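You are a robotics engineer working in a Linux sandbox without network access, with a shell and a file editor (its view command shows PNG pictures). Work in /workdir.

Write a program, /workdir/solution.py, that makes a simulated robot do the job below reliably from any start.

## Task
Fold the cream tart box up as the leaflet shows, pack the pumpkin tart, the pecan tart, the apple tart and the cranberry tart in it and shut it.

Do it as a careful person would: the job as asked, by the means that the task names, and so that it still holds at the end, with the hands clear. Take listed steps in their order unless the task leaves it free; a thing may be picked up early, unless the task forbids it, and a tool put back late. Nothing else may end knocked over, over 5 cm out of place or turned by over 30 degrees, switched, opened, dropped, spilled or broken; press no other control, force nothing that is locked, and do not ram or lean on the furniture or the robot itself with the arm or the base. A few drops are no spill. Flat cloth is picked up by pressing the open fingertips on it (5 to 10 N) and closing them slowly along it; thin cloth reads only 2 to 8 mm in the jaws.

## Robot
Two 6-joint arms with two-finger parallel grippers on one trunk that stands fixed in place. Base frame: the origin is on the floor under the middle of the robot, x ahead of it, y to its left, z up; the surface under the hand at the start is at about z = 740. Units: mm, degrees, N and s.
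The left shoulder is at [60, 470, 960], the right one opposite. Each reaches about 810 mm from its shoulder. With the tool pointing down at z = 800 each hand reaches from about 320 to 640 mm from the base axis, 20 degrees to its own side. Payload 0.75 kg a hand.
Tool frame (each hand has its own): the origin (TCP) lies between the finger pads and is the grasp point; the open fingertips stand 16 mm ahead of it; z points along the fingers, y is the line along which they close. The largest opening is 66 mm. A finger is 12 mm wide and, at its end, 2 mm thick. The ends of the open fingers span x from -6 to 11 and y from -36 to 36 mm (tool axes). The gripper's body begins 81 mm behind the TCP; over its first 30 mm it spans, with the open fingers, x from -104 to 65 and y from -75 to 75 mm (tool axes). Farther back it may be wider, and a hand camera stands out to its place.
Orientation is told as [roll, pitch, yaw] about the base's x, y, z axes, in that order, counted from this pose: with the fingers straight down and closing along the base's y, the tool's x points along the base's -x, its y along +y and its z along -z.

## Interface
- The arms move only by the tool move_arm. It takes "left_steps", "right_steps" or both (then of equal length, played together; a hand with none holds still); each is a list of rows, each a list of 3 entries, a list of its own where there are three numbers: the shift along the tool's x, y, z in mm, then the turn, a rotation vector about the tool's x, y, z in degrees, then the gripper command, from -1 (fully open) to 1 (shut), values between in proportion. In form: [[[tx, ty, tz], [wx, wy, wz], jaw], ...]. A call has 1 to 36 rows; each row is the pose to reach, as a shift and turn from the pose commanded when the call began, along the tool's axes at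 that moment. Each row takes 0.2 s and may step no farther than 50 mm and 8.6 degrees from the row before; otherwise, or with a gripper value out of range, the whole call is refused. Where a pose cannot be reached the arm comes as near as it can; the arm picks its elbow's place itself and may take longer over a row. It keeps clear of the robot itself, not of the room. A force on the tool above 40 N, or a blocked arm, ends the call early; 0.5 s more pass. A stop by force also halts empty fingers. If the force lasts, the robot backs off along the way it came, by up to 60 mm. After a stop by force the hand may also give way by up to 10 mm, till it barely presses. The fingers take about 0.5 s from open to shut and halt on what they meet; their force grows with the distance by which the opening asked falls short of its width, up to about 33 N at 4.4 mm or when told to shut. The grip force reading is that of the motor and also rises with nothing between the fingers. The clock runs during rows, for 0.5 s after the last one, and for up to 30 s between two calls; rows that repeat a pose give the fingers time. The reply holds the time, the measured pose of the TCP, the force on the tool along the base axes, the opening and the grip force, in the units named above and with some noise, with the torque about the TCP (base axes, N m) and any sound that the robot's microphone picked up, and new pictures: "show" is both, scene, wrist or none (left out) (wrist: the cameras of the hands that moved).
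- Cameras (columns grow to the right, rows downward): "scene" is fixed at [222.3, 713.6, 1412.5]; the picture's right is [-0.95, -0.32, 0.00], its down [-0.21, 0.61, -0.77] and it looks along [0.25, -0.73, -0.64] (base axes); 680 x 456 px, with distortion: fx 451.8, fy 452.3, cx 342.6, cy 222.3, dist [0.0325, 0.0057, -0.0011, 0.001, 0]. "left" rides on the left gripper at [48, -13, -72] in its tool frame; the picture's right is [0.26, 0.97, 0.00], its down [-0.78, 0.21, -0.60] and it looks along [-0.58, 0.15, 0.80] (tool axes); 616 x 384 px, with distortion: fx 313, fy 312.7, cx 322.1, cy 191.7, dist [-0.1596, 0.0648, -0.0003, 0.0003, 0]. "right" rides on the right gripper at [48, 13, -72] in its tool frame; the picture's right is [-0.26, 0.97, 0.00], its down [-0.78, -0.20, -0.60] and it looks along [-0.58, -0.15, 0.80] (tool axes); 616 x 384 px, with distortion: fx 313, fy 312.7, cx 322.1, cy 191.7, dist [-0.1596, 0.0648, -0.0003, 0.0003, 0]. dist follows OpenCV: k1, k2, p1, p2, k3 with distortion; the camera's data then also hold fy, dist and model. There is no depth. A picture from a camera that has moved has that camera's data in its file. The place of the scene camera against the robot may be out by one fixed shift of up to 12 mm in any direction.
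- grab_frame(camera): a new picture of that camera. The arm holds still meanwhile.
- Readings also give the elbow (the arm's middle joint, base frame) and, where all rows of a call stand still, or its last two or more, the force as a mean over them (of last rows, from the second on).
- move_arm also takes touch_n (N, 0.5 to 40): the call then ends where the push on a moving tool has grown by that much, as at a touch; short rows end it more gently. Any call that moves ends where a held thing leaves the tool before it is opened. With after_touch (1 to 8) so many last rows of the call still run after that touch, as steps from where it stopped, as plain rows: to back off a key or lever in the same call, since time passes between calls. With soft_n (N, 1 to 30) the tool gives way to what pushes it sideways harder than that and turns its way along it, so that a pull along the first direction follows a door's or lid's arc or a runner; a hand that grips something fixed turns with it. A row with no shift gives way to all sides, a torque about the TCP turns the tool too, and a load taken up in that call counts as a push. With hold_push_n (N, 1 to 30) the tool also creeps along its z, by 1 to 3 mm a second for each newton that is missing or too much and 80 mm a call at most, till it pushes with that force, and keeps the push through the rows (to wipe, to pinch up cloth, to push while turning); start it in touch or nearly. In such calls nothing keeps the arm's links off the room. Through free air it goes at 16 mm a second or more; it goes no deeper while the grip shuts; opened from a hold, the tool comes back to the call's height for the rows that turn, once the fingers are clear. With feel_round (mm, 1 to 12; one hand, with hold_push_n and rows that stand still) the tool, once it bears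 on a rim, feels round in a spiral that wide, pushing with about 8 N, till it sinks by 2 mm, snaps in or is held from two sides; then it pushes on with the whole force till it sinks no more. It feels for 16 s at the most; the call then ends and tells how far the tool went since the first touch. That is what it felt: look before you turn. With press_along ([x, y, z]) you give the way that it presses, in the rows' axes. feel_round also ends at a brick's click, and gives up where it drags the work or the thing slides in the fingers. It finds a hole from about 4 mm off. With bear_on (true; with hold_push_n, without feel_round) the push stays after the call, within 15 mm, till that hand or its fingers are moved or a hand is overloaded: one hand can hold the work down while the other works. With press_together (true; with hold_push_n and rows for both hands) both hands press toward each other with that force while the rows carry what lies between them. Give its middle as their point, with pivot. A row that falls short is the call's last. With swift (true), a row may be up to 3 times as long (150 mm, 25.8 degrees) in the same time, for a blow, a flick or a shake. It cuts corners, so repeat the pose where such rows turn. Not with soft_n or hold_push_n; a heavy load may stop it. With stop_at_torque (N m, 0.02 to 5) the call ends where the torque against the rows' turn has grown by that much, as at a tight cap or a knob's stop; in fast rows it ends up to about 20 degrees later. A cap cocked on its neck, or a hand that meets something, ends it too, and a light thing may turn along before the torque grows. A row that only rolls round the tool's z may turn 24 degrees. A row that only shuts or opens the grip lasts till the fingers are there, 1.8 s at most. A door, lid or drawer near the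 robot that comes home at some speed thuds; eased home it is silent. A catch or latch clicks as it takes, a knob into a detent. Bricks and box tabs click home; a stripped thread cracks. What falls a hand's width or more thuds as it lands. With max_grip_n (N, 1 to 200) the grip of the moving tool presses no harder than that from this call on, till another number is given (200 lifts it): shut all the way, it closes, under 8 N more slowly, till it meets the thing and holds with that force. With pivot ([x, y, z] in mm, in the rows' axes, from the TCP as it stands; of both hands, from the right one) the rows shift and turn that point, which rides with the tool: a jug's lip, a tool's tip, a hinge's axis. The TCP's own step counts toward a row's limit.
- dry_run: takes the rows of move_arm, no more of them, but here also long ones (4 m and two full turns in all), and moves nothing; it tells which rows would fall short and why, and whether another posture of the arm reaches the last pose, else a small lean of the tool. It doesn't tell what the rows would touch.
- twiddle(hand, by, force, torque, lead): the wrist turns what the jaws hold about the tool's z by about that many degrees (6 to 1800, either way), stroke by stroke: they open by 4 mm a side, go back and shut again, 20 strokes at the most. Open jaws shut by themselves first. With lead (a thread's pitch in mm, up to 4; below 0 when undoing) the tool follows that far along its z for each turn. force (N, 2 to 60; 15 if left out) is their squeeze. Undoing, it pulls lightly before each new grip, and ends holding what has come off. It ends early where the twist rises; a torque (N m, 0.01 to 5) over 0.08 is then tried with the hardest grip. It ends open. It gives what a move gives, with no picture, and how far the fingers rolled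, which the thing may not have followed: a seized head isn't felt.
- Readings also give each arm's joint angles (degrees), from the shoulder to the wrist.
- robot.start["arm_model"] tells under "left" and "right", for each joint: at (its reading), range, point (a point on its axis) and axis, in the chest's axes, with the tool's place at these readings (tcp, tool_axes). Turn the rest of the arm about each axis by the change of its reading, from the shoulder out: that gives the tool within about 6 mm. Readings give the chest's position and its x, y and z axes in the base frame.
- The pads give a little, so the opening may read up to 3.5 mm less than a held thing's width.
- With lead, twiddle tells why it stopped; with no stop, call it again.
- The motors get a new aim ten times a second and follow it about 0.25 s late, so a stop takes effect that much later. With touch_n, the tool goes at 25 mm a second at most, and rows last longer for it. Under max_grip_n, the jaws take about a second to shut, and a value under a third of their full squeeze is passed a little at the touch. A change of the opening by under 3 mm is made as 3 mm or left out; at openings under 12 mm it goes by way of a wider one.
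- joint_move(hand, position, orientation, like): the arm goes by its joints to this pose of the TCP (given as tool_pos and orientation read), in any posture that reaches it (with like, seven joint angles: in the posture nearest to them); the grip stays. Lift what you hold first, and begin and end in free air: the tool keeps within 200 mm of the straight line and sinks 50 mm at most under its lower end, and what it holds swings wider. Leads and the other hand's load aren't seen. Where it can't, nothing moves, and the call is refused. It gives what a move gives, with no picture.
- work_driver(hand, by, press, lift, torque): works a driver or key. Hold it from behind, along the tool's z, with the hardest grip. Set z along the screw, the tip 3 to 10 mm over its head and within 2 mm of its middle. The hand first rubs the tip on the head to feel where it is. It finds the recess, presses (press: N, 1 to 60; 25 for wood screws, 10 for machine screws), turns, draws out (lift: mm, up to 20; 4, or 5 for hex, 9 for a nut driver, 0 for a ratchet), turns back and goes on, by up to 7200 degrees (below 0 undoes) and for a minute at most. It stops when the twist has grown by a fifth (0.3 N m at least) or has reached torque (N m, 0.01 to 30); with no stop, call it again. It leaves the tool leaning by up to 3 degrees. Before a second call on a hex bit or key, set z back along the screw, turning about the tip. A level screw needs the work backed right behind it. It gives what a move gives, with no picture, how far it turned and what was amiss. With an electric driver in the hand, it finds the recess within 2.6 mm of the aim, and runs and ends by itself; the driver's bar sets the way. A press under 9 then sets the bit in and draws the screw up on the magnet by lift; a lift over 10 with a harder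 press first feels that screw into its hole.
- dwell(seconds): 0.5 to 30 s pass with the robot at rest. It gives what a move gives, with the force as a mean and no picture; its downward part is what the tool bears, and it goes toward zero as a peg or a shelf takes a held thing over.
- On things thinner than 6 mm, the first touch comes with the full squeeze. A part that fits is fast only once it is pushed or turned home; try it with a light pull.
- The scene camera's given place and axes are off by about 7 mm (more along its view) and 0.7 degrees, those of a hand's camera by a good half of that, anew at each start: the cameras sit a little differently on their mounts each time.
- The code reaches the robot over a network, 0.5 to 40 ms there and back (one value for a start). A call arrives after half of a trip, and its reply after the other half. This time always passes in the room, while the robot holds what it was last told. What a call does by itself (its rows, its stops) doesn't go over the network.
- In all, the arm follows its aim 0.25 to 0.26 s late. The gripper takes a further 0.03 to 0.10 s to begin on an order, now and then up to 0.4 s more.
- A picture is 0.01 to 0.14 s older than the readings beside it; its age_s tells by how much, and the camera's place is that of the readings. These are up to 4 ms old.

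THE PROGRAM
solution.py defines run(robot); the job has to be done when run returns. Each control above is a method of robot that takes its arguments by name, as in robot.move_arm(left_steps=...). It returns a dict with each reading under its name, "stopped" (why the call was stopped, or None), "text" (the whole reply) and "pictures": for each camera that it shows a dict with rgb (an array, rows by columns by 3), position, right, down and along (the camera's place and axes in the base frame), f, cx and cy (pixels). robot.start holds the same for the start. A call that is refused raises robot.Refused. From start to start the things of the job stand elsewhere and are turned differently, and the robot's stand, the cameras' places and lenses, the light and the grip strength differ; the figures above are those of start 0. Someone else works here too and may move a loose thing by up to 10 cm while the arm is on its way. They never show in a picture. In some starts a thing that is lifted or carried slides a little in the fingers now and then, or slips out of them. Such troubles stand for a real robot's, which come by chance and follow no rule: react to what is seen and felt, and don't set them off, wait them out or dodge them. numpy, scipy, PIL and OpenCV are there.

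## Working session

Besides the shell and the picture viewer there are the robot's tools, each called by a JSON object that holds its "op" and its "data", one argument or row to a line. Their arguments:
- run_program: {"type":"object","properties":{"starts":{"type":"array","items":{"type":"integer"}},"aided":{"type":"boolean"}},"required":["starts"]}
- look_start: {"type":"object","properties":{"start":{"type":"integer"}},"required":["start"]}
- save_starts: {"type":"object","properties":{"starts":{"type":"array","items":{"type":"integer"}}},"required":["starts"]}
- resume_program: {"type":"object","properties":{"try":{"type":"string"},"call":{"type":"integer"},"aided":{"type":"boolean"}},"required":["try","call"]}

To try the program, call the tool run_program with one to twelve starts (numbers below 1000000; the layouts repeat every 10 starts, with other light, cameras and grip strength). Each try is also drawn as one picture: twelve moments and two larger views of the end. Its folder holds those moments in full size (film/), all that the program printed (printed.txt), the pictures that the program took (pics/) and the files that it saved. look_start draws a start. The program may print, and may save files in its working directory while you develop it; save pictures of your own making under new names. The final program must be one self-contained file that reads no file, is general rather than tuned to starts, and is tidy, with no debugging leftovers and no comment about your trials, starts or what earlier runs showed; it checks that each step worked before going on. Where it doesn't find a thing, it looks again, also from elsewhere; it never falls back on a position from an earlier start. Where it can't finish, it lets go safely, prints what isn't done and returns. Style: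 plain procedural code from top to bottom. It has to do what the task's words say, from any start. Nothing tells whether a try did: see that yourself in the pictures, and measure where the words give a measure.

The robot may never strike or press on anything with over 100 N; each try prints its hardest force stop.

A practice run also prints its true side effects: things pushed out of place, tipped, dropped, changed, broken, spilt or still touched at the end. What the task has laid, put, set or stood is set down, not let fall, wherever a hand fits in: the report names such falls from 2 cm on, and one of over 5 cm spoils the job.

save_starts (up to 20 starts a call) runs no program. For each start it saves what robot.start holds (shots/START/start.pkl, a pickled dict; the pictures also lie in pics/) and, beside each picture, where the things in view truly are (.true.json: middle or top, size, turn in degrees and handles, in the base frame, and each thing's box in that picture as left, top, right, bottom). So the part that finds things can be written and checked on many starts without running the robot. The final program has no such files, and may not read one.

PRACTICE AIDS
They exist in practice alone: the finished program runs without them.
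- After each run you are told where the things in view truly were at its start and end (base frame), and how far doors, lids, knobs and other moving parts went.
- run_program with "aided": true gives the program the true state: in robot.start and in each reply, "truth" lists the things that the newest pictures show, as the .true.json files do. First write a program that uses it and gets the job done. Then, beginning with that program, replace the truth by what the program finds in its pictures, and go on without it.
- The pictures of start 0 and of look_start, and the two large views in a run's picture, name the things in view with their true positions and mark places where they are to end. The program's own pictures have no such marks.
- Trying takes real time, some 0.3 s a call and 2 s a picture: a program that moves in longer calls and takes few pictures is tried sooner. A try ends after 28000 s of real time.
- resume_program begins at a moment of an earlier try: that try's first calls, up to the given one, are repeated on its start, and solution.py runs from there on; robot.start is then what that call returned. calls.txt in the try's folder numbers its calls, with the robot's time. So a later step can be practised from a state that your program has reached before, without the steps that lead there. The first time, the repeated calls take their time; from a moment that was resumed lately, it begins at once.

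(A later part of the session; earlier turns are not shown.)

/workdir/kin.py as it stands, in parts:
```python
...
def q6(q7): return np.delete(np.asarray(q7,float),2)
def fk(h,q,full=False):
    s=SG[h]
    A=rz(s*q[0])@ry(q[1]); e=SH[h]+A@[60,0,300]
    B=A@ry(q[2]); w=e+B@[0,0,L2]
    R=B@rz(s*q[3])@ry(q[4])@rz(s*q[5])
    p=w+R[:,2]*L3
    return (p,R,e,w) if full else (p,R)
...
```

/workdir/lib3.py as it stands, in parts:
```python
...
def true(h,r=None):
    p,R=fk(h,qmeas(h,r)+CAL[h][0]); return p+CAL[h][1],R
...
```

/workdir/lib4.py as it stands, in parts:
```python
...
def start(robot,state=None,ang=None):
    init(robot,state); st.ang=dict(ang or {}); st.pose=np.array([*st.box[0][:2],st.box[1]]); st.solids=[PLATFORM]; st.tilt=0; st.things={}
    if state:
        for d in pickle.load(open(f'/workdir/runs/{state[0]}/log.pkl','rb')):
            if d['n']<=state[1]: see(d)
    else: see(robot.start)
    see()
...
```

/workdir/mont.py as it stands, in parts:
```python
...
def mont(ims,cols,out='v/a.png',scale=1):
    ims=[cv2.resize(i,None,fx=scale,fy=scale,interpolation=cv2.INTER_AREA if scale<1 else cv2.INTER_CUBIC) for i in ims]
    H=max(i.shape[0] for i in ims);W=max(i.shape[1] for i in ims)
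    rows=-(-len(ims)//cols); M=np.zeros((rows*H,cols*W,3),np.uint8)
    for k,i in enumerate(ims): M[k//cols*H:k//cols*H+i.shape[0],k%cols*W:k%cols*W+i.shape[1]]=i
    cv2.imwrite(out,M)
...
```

```bash
cd /workdir; cat fit0.py fit2.py; cat runs/052_start0/solution.py; cat runs/054_start0/solution.py; cat m.py o.sh off.py; ls runs/068_start0; cat runs/068_start0/solution.py
```

```text
import cv2,pickle,numpy as np
from mont import mont
from vis0 import *
from scipy.optimize import least_squares
from scipy.ndimage import map_coordinates
L=pickle.load(open('runs/005_start0/log.pkl','rb'))
# half outline, going from front (-v) to back (+v) on +u side
H=np.array([(0,-187),(27,-187),(28.5,-190),(60,-190),(61.5,-187),(76,-187),(79,-138.7),(79,-132.5),(83,-132.5),(83,-81.5),(81.5,-78),(85,-78),(85,-137),(120,-137),(130,-119),(130,-78),(132,-78),(132,78),(130,78),(130,119),(120,137),(85,137),(85,78),(81.5,78),(81.5,134),(77.5,134),(77.5,139),(86,141),(96,148),(107,162),(117,183),(117,261),(77.5,279),(77.5,286),(74,286),(62,328),(0,328)],float)
SL=np.array([(27,-77),(27,-73),(64,-73),(64,-77)],float)
def segs(H,SL):
    S=[]
    for sg in (1,-1):
        for P,closed in ((H,False),(SL,True)):
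            Q=P*[sg,1]
            for i in range(len(Q)-(0 if closed else 1)): S.append((Q[i],Q[(i+1)%len(Q)],sg))
    return S
def samples():
    out=[]
    for k,(a,b,sg) in enumerate(segs(H,SL)):
        l=np.linalg.norm(b-a)
        if l<5: continue
        n=max(1,int((l-3)/3))
        for t in (np.arange(n)+.5)/n: out.append((k,(1.5+t*(l-3))/l))
    return np.array(out)
SM=samples(); K=SM[:,0].astype(int); T=SM[:,1]
def pts(H,SL):
    S=segs(H,SL); A=np.array([s[0] for s in S])[K];B=np.array([s[1] for s in S])[K];sg=np.array([s[2] for s in S])[K]
    P=A+(B-A)*T[:,None]; d=(B-A)/np.linalg.norm(B-A,axis=1)[:,None]
    return P,d,sg
def W(P): return np.c_[P,0*P[:,0]]@rz(13.2).T+[425,19.3,743]
FING={'left':[[(0,110),(222,92),(224,135),(96,384),(0,384)],[(414,180),(434,148),(616,262),(616,384),(450,384)]],
      'right':[[(0,272),(222,147),(243,176),(200,384),(0,384)],[(420,95),(616,113),(616,384),(545,384),(420,135)]]}
def fmask(h):
    m=np.zeros((384,616),np.uint8)
    for p in FING[h]: cv2.fillPoly(m,[np.array(p)],1)
    return cv2.dilate(m,np.ones((11,11)))
def campose(pic,x):
    c,C=cam_of(pic); return c+x[:3],Rot.from_rotvec(x[3:6],degrees=True).as_matrix()@C
def measure(h,pic,x,H,SL,R):
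    P,d,sg=pts(H,SL); cam=campose(pic,x)
    p=project(pic,W(P),cam); out=np.c_[d[:,1],-d[:,0]]*sg[:,None]
    t=project(pic,W(P+d*.5),cam)-p; t/=np.linalg.norm(t,axis=1)[:,None]; n=np.c_[t[:,1],-t[:,0]]
    n*=np.sign(((project(pic,W(P+out*.5),cam)-p)*n).sum(1))[:,None]
    X=(W(P)-cam[0])@cam[1]
    ok=(p[:,0]>4)&(p[:,0]<611)&(p[:,1]>4)&(p[:,1]<379)&(X[:,2]>30)&(np.abs(X[:,0]/X[:,2])<1.3)
    g=cv2.GaussianBlur(pic['rgb'][...,1].astype(np.float32),(0,0),.7)
    s=np.arange(-R,R+.01,.25); Q=p[:,None]+n[:,None]*s[:,None]
    v=map_coordinates(g,[Q[...,1],Q[...,0]],order=1,mode='nearest')
    gr=v[:,:-6]-v[:,6:]; i=gr.argmax(1); best=gr.max(1); off=s[i+3]
    e=p+n*off[:,None]
    ok&=(best>15)&(i>0)&(i<gr.shape[1]-1)&(fmask(h)[np.clip(e[:,1].astype(int),0,383),np.clip(e[:,0].astype(int),0,615)]==0)
    return ok,e,n
V=[(list(d['pictures'])[0],list(d['pictures'].values())[0],d) for d in L if d['tag']=='blank'][:-1]
xs=[]
for h,pic,d in V:
    best=None
    for yaw in (-5,0,5):
      for ox,oy in ((0,0),(8,0),(-8,0),(0,8),(0,-8)):
        x=np.array([ox,oy,0,0,0,yaw],float)
        for R in (30,20,12,6,4):
            ok,e,n=measure(h,pic,x,H,SL,R); Pw=W(pts(H,SL)[0])[ok]
            f=lambda x:np.r_[((project(pic,Pw,campose(pic,x))-e[ok])*n[ok]).sum(1),x[:3]*.2,x[3:]*.5]
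            r=least_squares(f,x,loss='cauchy',f_scale=R/4,max_nfev=10); x=r.x
        sc=(np.abs(r.fun[:-6])<2).sum()
        if best is None or sc>best[0]: best=(sc,x)
    xs.append(best[1])
xs=np.array(xs)
for it in range(4):
    M=[measure(h,pic,x,H,SL,4 if it<2 else 3) for (h,pic,d),x in zip(V,xs)]
    H0,S0=H.copy(),SL.copy()
    def f(z):
        X=z[:xs.size].reshape(-1,6); Hh=z[xs.size:-8].reshape(-1,2); Ss=z[-8:].reshape(-1,2)
        Pw=W(pts(Hh,Ss)[0]); r=[]
        for (h,pic,d),x,(ok,e,n) in zip(V,X,M): r+=[((project(pic,Pw[ok],campose(pic,x))-e[ok])*n[ok]).sum(1),x[:3]*.03,x[3:]*.05]
        r+=[(Hh-H0).ravel()*.3,(Ss-S0).ravel()*.3,Hh[[0,-1],0]*10,[(Hh[16,1]+Hh[17,1])*30]]
        return np.concatenate(r)
    r=least_squares(f,np.r_[xs.ravel(),H.ravel(),SL.ravel()],loss='soft_l1',f_scale=.5,max_nfev=8)
    xs=r.x[:xs.size].reshape(-1,6);H=r.x[xs.size:-8].reshape(-1,2);SL=r.x[-8:].reshape(-1,2)
    print(np.median(np.abs(r.fun)))
np.set_printoptions(suppress=True,precision=1,linewidth=150)
print(H.round(1).tolist(),SL.round(1).tolist())
for (h,pic,d),x,m in zip(V,xs,M):
    c,C=cam_of(pic); c2,C2=campose(pic,x); p=np.array(d[h+'_tool_pos']); p2=c2+C2@C.T@(p-c)
    print(h,m[0].sum(),'cam',x[:3],'rot',x[3:],'rot tool',rot_of(d[h+'_orientation']).T@x[3:],'tcp',p2-p,'sag',p-d['cmd'][h][0],q6(d[h+'_joint angles']))
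pickle.dump((V,xs,H,SL),open('fit0.pkl','wb'))
acc=[]
for (h,pic,d),x in zip(V,xs):
    o=ortho(pic,(425,19.3),13.2,s=3,cam=campose(pic,x),ur=(-140,140),vr=(-200,340)).astype(np.float32)
    p2=dict(pic); p2['rgb']=np.dstack([1-fmask(h)]*3)*255
    m=ortho(p2,(425,19.3),13.2,s=3,cam=campose(pic,x),ur=(-140,140),vr=(-200,340))>250
    acc.append((o*m,m))
im=(sum(a for a,m in acc)/np.maximum(sum(m.astype(int) for a,m in acc),1)).astype(np.uint8)
for a,b,sg in segs(H,SL):
    if sg<0: cv2.line(im,(int((a[1]+200)*3),int((a[0]+140)*3)),(int((b[1]+200)*3),int((b[0]+140)*3)),(0,0,255))
cv2.imwrite('v/a.png',im)
import pickle,numpy as np
from vis0 import *
from scipy.optimize import least_squares
np.set_printoptions(suppress=True,precision=2,linewidth=170)
D=pickle.load(open('fit1.pkl','rb'))
def frames(h,q):
    s=SG[h]; A0=rz(s*q[0]); A=A0@ry(q[1]); e=SH[h]+A@[60,0,300]; B=A@ry(q[2]); w=e+B@[0,0,L2]
    B2=B@rz(s*q[3]); B3=B2@ry(q[4]); R=B3@rz(s*q[5])
    ax=np.array([[0,0,s],A0[:,1],A0[:,1],s*B[:,2],B2[:,1],s*R[:,2]]); pt=np.array([SH[h],SH[h],e,w,w,w])
    return ax,pt,e,w,R
def grav(h,q):
    ax,pt,e,w,R=frames(h,q); g=np.array([0,0,-9.81e-3])
    ms=[((SH[h]+e)/2+(e-SH[h])*.15,.8,2),((e+w)/2,.75,3),(w+R@[-8,0,80],.8,6)]
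    return np.array([sum(np.dot(ax[j],np.cross(c-pt[j],m*g)) for c,m,k in ms if j<k) for j in range(6)])
for h in ('left','right'):
    X=[d for d in D if d[0]==h]
    Q=[q6(d[2][h+'_joint angles']) for d in X]
    # refine q from pose readings
    def model(z,d,q,mode):
        pic=d[1]; p0,R0_=fk(h,q); c,C=cam_of(pic)
        lc=R0_.T@(c-p0); LC=R0_.T@C
        dq=z[:6].copy(); G=grav(h,q)
        if mode>=1: dq=dq+z[15:21]*G
        if mode>=2: dq=dq+z[21:27]*np.tanh(G/.05)
        if mode>=3: dq=dq+z[27:33]*np.sign(ik(h,*d[2]['cmd'][h])-q)
        p,R=fk(h,q+dq)
        return p+R@(lc+z[6:9])+z[12:15],R@Rot.from_rotvec(z[9:12],degrees=True).as_matrix()@LC
    for mode in (0,1,2,3):
        def f(z):
            r=[]
            for d,q in zip(X,Q):
                c,C=model(z,d,q,mode); c2,C2=d[3]
                r+=[c-c2,Rot.from_matrix(C@C2.T).as_rotvec(degrees=True)*4]
            return np.r_[np.concatenate(r),z[:9]*.02,z[9:12]*.5,z[12:15]*[.3,.3,1],z[15:]*.1]
        r=least_squares(f,np.zeros(33),loss='soft_l1'); e=r.fun[:len(X)*6].reshape(-1,6)
        print(h,mode,'rms',np.sqrt((e**2).mean(0)),'\n  dq',r.x[:6],'cam',r.x[6:12],'base',r.x[12:15],'flex',r.x[15:21],'lash',r.x[21:27],r.x[27:33])
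    E=np.array([q-ik(h,*d[2]['cmd'][h]) for d,q in zip(X,Q)]); print(E[:12])
import sys; sys.path.insert(0,'/workdir')
from lib4 import *
@guard
def run(robot):
    start(robot,('051_start0',167)); say('start'); st.held='left'; h='right'; only='FW WT IW LS RS LFE RFE'
    print(st.last['right_finger_force'])
    c,o,a,n=hinge_frame('front wall'); p,R=true(h); w=st.last[h+'_opening']; s=np.sign(R[:,1]@o)
    P=p+R@[2.5,s*w/2,16]; st.des[h]=(p,R); st.force[h]=np.zeros(3)
    for out in (5,10,15,20,10,0,-8):
        w=st.last[h+'_opening']; Q=turn(a,-out)@R
        play({h:[(P-Q@[2.5,s*w/2,16],Q)]},turn=2.5,hold=1); say(f'out {out} ff {st.last["right_finger_force"]}',h,only)
    play({h:[(None,None,jaw_of(35),[0,0,0])]},hold=2); say('open',h,only); rise(h,back=40); say('rest',h); grab('right')
import sys; sys.path.insert(0,'/workdir')
from lib4 import *
@guard
def run(robot):
    start(robot,('052_start0',174)); say('start'); st.held='left'; h='right'
    def T(t): see(); print(st.ncall,t,'ff',st.last[h+'_finger_force'],'w',st.last[h+'_opening'],[st.ang[k] for k in FRONT],round(sum(st.ang[k] for k in FRONT),1),st.last[h+'_force'],[l for l in st.last['text'].split('\n') if 'sound' in l.lower()],st.pose)
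    c,o,a,n=hinge_frame('front wall'); p,R=true(h); w=st.last[h+'_opening']; s=np.sign(R[:,1]@o)
    P=p+R@[2.5,s*w/2,16]; st.des[h]=(p,R); st.force[h]=np.zeros(3); print(np.degrees(np.arcsin(R[2,1]))*s)
    def lean(out,**kw):
        w=st.last[h+'_opening']; Q=turn(a,-out)@R
        play({h:[(P-Q@[2.5,s*w/2,16],Q)]},turn=1.5,hold=1,**kw)
    for N in (20,14,10,7):
        lean(0,max_grip_n=N); T(f'N {N}'); lean(7); T('out'); lean(0); T('in')
    lean(0,max_grip_n=200,show='wrist'); T('hard')
    play({h:[(None,None,jaw_of(35),[0,0,0])]},hold=2); T('open'); rise(h,back=40); say('rest',h); grab('right')
import sys,cv2,pickle,glob,numpy as np
from mont import mont
# m.py cols scale [run] : all pictures (or those of calls n) of a run's log
args=sys.argv[1:]; cols=int(args[0]); scale=float(args[1]); rest=args[2:]
run=sorted(glob.glob('runs/*'))[-1]
if rest and rest[0][0]=='r': run=glob.glob(f'runs/{int(rest[0][1:]):03d}_*')[0]; rest=rest[1:]
L=pickle.load(open(run+'/log.pkl','rb')); ims=[]
for d in L:
    for c,p in d['pictures'].items():
        if (not rest and d['tag']!='start') or str(d['n']) in rest or f"{d['n']}{c[0]}" in rest or (c[0] in rest and d['tag']!='start'):
            im=(255*(p['rgb'][...,::-1]/255.)**.75).astype(np.uint8).copy(); cv2.putText(im,f"{d['n']} {c} {d['tag']}",(5,20),0,.7,(0,255,255),2); ims.append(im)
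mont(ims,cols,scale=scale); print(len(ims))
#!/bin/bash
r=$(ls -d /workdir/runs/* | tail -1); echo $r; cat $r/out.txt
import sys; sys.path.insert(0,'/workdir')
from lib4 import *
def offline(pose,ang):
    st.pose=np.array(pose,float); st.box=(np.array([*pose[:2],TABLE]),pose[2]); st.ang={**{k:0. for k in PANELS},**ang}; st.solids=[PLATFORM]
calls.txt
film
film.png
log.pkl
out.txt
pics
printed.txt
solution.py
import sys; sys.path.insert(0,'/workdir')
from lib4 import *
@guard
def run(robot):
    start(robot,('066_start0',334)); say('start'); shut(*plan_shut())
```

```bash
cd /workdir; cat mont.py; ls shots/0 shots/0/pics; python - <<'E'
import cv2,pickle,numpy as np
from mont import mont
ims=[]
for s in range(10):
    d=pickle.load(open(f'shots/{s}/start.pkl','rb'))
    for c in ('scene','left','right'):
        im=cv2.resize(d['pictures'][c]['rgb'][...,::-1].copy(),(616,400)); cv2.putText(im,f'{s} {c}',(5,25),0,.9,(0,255,255),2); ims.append(im)
mont(ims,6,scale=.52)
d=pickle.load(open(f'shots/0/start.pkl','rb')); print(d.keys()); print({k:v for k,v in d['pictures']['left'].items() if k!='rgb'})
E
```

```text
import sys,cv2,numpy as np,glob,pickle
# mont.py run cols scale idx:cam ...
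def mont(ims,cols,out='v/a.png',scale=1):
    ims=[cv2.resize(i,None,fx=scale,fy=scale,interpolation=cv2.INTER_AREA if scale<1 else cv2.INTER_CUBIC) for i in ims]
    H=max(i.shape[0] for i in ims);W=max(i.shape[1] for i in ims)
    rows=-(-len(ims)//cols); M=np.zeros((rows*H,cols*W,3),np.uint8)
    for k,i in enumerate(ims): M[k//cols*H:k//cols*H+i.shape[0],k%cols*W:k%cols*W+i.shape[1]]=i
    cv2.imwrite(out,M)
if __name__=='__main__':
    run=glob.glob(f'runs/{int(sys.argv[1]):03d}_*')[0]
    ims=[]
    for a in sys.argv[4:]:
        for f in sorted(glob.glob(f'{run}/pics/{a}*.png')):
            im=cv2.imread(f); cv2.putText(im,f.split('/')[-1][:-4],(5,18),0,0.6,(0,255,255),2); ims.append(im)
    mont(ims,int(sys.argv[2]),scale=float(sys.argv[3]))
shots/0:
pics
start.pkl

shots/0/pics:
000_left.json
000_left.png
000_left.true.json
000_right.json
000_right.png
000_right.true.json
000_scene.json
000_scene.png
000_scene.true.json
dict_keys(['stopped', 'text', 'time_s', 'left_tool_pos', 'left_orientation', 'left_force', 'left_wrist_torque', 'left_opening', 'left_finger_force', 'left_joint angles', 'left_elbow', 'right_tool_pos', 'right_orientation', 'right_force', 'right_wrist_torque', 'right_opening', 'right_finger_force', 'right_joint angles', 'right_elbow', 'chest position', 'chest axes', 'pictures', 'arm_model'])
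{'position': array([ 238.9,  -32.7, 1017. ]), 'right': array([-0.25  ,  0.9681,  0.0166]), 'down': array([0.7823, 0.1918, 0.5927]), 'along': array([ 0.5706,  0.1612, -0.8053]), 'f': 313.0, 'cx': 322.1, 'cy': 191.7, 'fy': 312.7, 'dist': array([-0.1596,  0.0648, -0.0003,  0.0003,  0.    ]), 'model': 'radial', 'age_s': 0.049}
```

View /workdir/v/a.png

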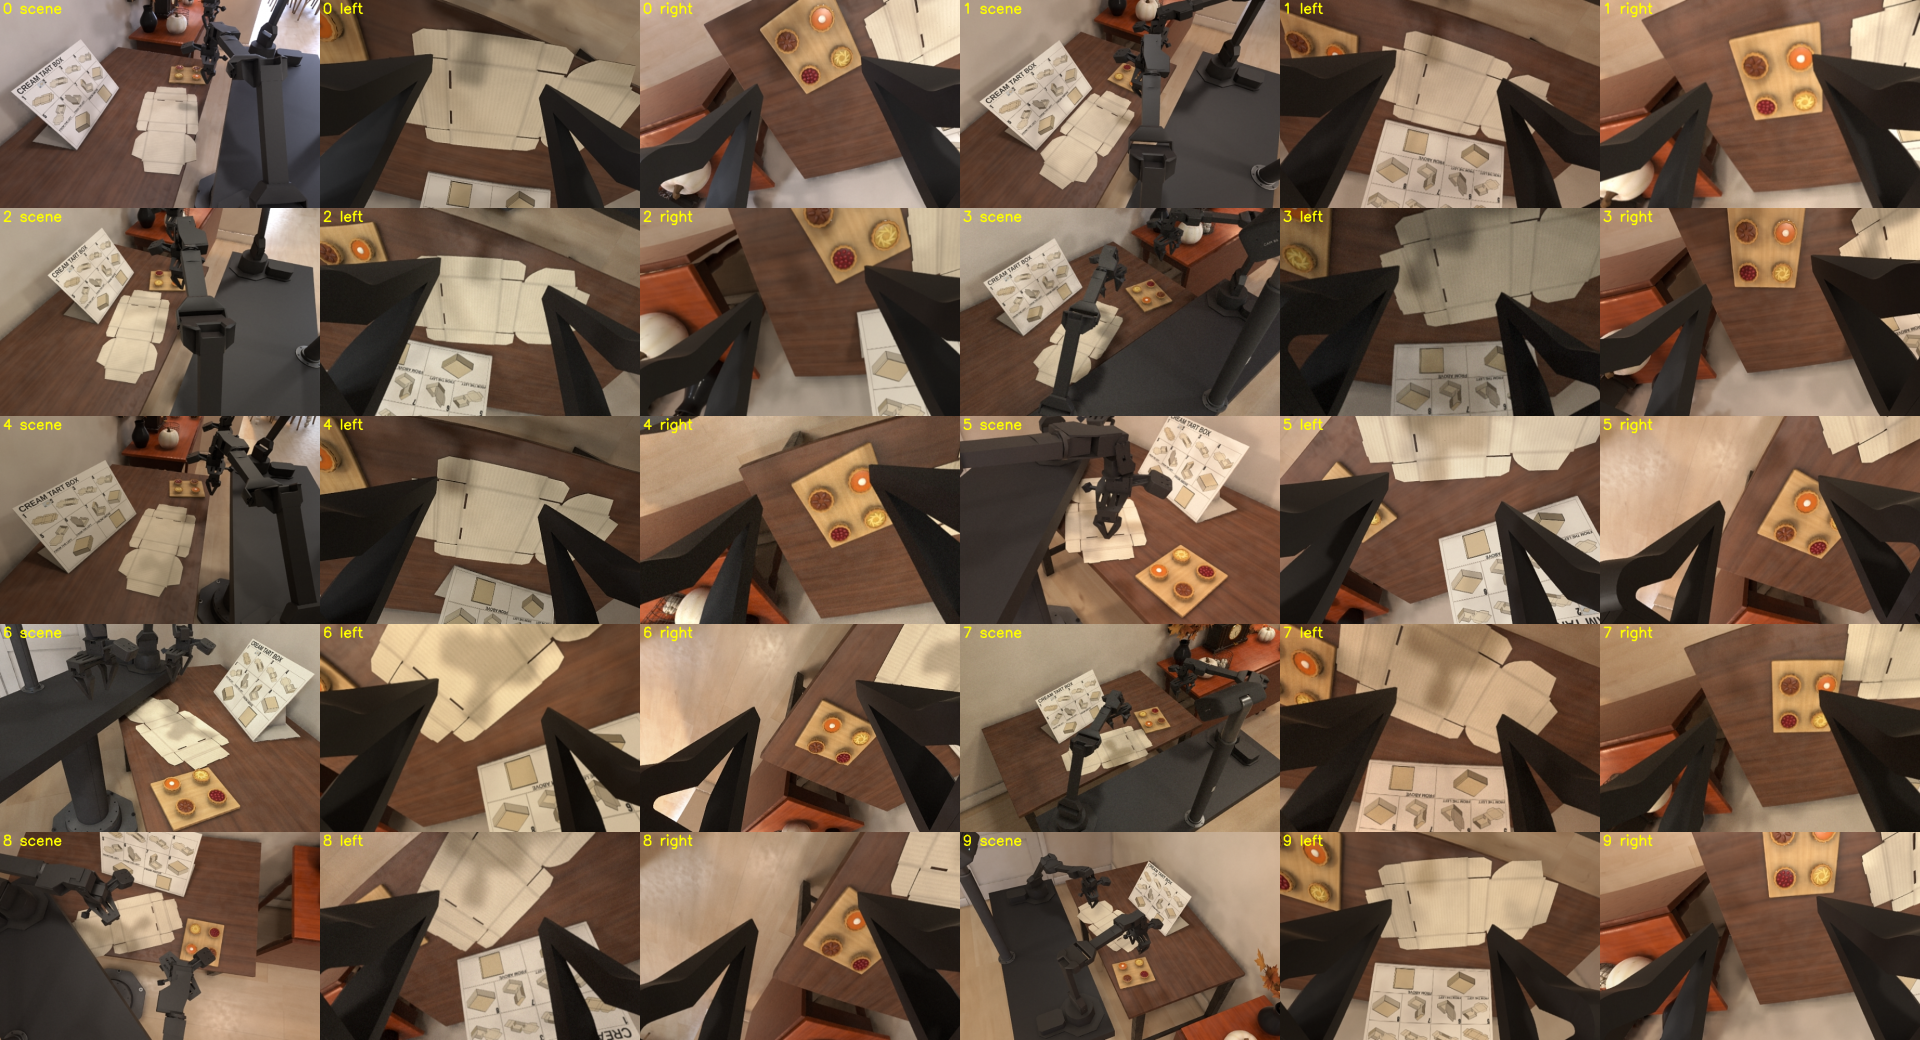

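```bash
cd /workdir; python - <<'E'
import json,pickle,numpy as np
from kin import *
np.set_printoptions(suppress=True,precision=1,linewidth=170)
t=json.load(open('shots/0/pics/000_scene.true.json'))
print(type(t), t.keys() if isinstance(t,dict) else '')
T=t['things'] if isinstance(t,dict) else t
for x in T: print(x)
for s in range(30):
    d=pickle.load(open(f'shots/{s}/start.pkl','rb'))
    e=[np.linalg.norm(fk(h,q6(d[h+'_joint angles']))[0]-d[h+'_tool_pos']) for h in ('left','right')]
    L={}
    for c in ('scene','left','right'):
        t=json.load(open(f'shots/{s}/pics/000_{c}.true.json')); 
        for x in (t['things'] if isinstance(t,dict) else t): L[x['name']]=x
    if s<12: print(s,np.round(e,1),np.array(d['left_tool_pos']),np.array(d['right_tool_pos']),[(k,v.get('centre'),v.get('yaw'),v.get('size')) for k,v in L.items() if 'leaf' in k or 'board' in k or k=='cream tart box'])
E
```

```text
<class 'dict'> dict_keys(['time_s', 'things'])
{'name': 'cream tart box', 'centre': [425.0, 19.0, 741.0], 'size': [163.0, 163.0, 3.0], 'yaw': 13.0, 'tilt': 0, 'foot_top_z': [740.0, 743.0], 'box': [316, 217, 397, 273]}
{'name': 'pumpkin tart', 'centre': [360.0, -273.0, 762.0], 'size': [52.0, 52.0, 20.0], 'yaw': -77.0, 'tilt': 0, 'foot_top_z': [752.0, 772.0], 'box': [407, 161, 427, 178]}
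{'name': 'cream tart box inside', 'top': [424.0, 21.0, 743.0], 'size': [136.0, 126.0], 'yaw': 13.0}
{'name': 'pecan tart', 'centre': [379.0, -356.0, 762.0], 'size': [52.0, 52.0, 20.0], 'yaw': -37.0, 'tilt': 0, 'foot_top_z': [752.0, 772.0], 'box': [407, 144, 426, 160]}
{'name': 'apple tart', 'centre': [454.0, -252.0, 762.0], 'size': [52.0, 52.0, 20.0], 'yaw': 3.0, 'tilt': 0, 'foot_top_z': [752.0, 772.0], 'box': [370, 159, 390, 176]}
{'name': 'cranberry tart', 'centre': [472.0, -335.0, 762.0], 'size': [52.0, 52.0, 20.0], 'yaw': 43.0, 'tilt': 0, 'foot_top_z': [752.0, 772.0], 'box': [371, 143, 391, 158]}
{'name': 'cream tart box left side', 'centre': [321.0, -5.0, 741.0], 'moves': 'turns', 'axis': [-0.23, 0.97, 0.0], 'pivot': [345.0, 1.0, 741.0], 'now': 0.0, 'shut_open': [90.0, 0.0], 'box': [396, 222, 421, 274]}
{'name': 'cream tart box left front ear', 'centre': [345.0, -110.0, 741.0], 'handles': [[360.0, -129.0, 741.0]], 'moves': 'turns', 'axis': [-0.97, -0.23, 0.0], 'pivot': [338.0, -81.0, 741.0], 'now': -0.0, 'shut_open': [90.0, 0.0], 'box': [398, 206, 418, 223]}
{'name': 'cream tart box left back ear', 'centre': [296.0, 99.0, 741.0], 'handles': [[301.0, 123.0, 741.0]], 'moves': 'turns', 'axis': [0.97, 0.23, 0.0], 'pivot': [302.0, 71.0, 741.0], 'now': 0.0, 'shut_open': [90.0, 0.0], 'box': [397, 272, 421, 295]}
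{'name': 'cream tart box front wall', 'centre': [449.0, -85.0, 741.0], 'moves': 'turns', 'axis': [-0.97, -0.23, 0.0], 'pivot': [444.0, -60.0, 741.0], 'now': -0.0, 'shut_open': [90.0, 0.0], 'box': [326, 203, 398, 221]}
{'name': 'cream tart box back wall', 'centre': [400.0, 124.0, 741.0], 'moves': 'turns', 'axis': [0.97, 0.23, 0.0], 'pivot': [406.0, 99.0, 741.0], 'now': -0.0, 'shut_open': [90.0, 0.0], 'box': [312, 267, 395, 293]}
{'name': 'cream tart box wall top', 'centre': [456.0, -113.0, 741.0], 'moves': 'turns', 'axis': [-0.97, -0.23, 0.0], 'pivot': [455.0, -110.0, 741.0], 'now': -0.0, 'shut_open': [90.0, 0.0], 'box': [330, 202, 396, 208]}
{'name': 'cream tart box inner wall', 'centre': [463.0, -141.0, 741.0], 'handles': [[466.0, -157.0, 741.0]], 'moves': 'turns', 'axis': [-0.97, -0.23, 0.0], 'pivot': [457.0, -116.0, 741.0], 'now': -0.0, 'shut_open': [90.0, 0.0], 'box': [330, 189, 396, 206]}
{'name': 'cream tart box left lid wing', 'centre': [282.0, 204.0, 741.0], 'handles': [[264.0, 212.0, 741.0]], 'moves': 'turns', 'axis': [-0.23, 0.97, 0.0], 'pivot': [302.0, 206.0, 741.0], 'now': 0.0, 'shut_open': [90.0, 0.0], 'box': [392, 295, 417, 358]}
{'name': 'serving board', 'centre': [416.0, -304.0, 746.0], 'size': [170.0, 200.0, 12.0], 'yaw': -77.0, 'tilt': 0, 'foot_top_z': [740.0, 752.0], 'box': [358, 146, 437, 187]}
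{'name': 'cream tart box right side', 'centre': [529.0, 44.0, 741.0], 'moves': 'turns', 'axis': [0.23, -0.97, 0.0], 'pivot': [504.0, 38.0, 741.0], 'now': -0.0, 'shut_open': [90.0, 0.0], 'box': [292, 217, 326, 267]}
0 [0.6 0.8] [286.6 -18.8 943.7] [ 338.8 -305.3 1048.8] [('cream tart box', [425.0, 19.0, 741.0], 13.0, [163.0, 163.0, 3.0]), ('serving board', [416.0, -304.0, 746.0], -77.0, [170.0, 200.0, 12.0])]
1 [1.  0.5] [ 287.9   -1.2 1052.5] [ 346.7 -273.1  981.3] [('cream tart box', [472.0, 46.0, 741.0], -2.0, [163.0, 163.0, 3.0]), ('serving board', [472.0, -290.0, 746.0], -94.0, [170.0, 200.0, 12.0])]
2 [0.6 0.5] [ 288.    15.  1050.5] [ 450.4 -343.8 1013.7] [('cream tart box', [482.0, 13.0, 741.0], 14.0, [163.0, 163.0, 3.0]), ('serving board', [464.0, -292.0, 746.0], -68.0, [170.0, 200.0, 12.0])]
3 [0.6 0.4] [351.6  14.5 998.3] [ 316.6 -272.6 1070.7] [('cream tart box', [424.0, 103.0, 741.0], 24.0, [163.0, 163.0, 3.0]), ('serving board', [405.0, -283.0, 746.0], -102.0, [170.0, 200.0, 12.0])]
4 [0.5 0.4] [286.1 -25.3 976. ] [ 260.9 -362.2  983.8] [('cream tart box', [465.0, 39.0, 741.0], 0.0, [163.0, 163.0, 3.0]), ('serving board', [420.0, -329.0, 746.0], -77.0, [170.0, 200.0, 12.0])]
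5 [0.7 0.6] [ 325.2  137.1 1040.3] [ 389.9 -146.4  975.3] [('cream tart box', [314.0, 139.0, 741.0], 15.0, [163.0, 163.0, 3.0]), ('serving board', [574.0, -85.0, 746.0], -43.0, [170.0, 200.0, 12.0])]
6 [0.3 0.8] [381.4 168.5 971.1] [ 315.5 -158.1 1031. ] [('cream tart box', [419.0, 138.0, 741.0], 62.0, [163.0, 163.0, 3.0])]
7 [0.6 0.2] [ 346.9   62.5 1011.5] [ 317.3 -327.  1061.9] [('cream tart box', [403.0, 24.0, 741.0], -10.0, [163.0, 163.0, 3.0])]
8 [0.5 0.9] [ 323.9  140.4 1063.3] [ 383.5 -162.3  978.3] [('cream tart box', [424.0, 154.0, 741.0], 67.0, [163.0, 163.0, 3.0]), ('serving board', [595.0, -95.0, 746.0], -49.0, [170.0, 200.0, 12.0])]
9 [1. 1.] [ 287.6   19.2 1067.2] [ 382.6 -365.  1074.3] [('cream tart box', [448.0, 55.0, 741.0], 19.0, [163.0, 163.0, 3.0]), ('serving board', [408.0, -292.0, 746.0], -96.0, [170.0, 200.0, 12.0])]
10 [0.3 0.2] [ 287.9    3.5 1049.5] [ 370.7 -365.   994.7] [('cream tart box', [425.0, 19.0, 741.0], 13.0, [163.0, 163.0, 3.0]), ('serving board', [416.0, -304.0, 746.0], -77.0, [170.0, 200.0, 12.0])]
11 [0.8 0.5] [286.7 -13.5 943.7] [ 374.1 -348.  1017.7] [('cream tart box', [472.0, 46.0, 741.0], -2.0, [163.0, 163.0, 3.0]), ('serving board', [472.0, -290.0, 746.0], -94.0, [170.0, 200.0, 12.0])]
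```

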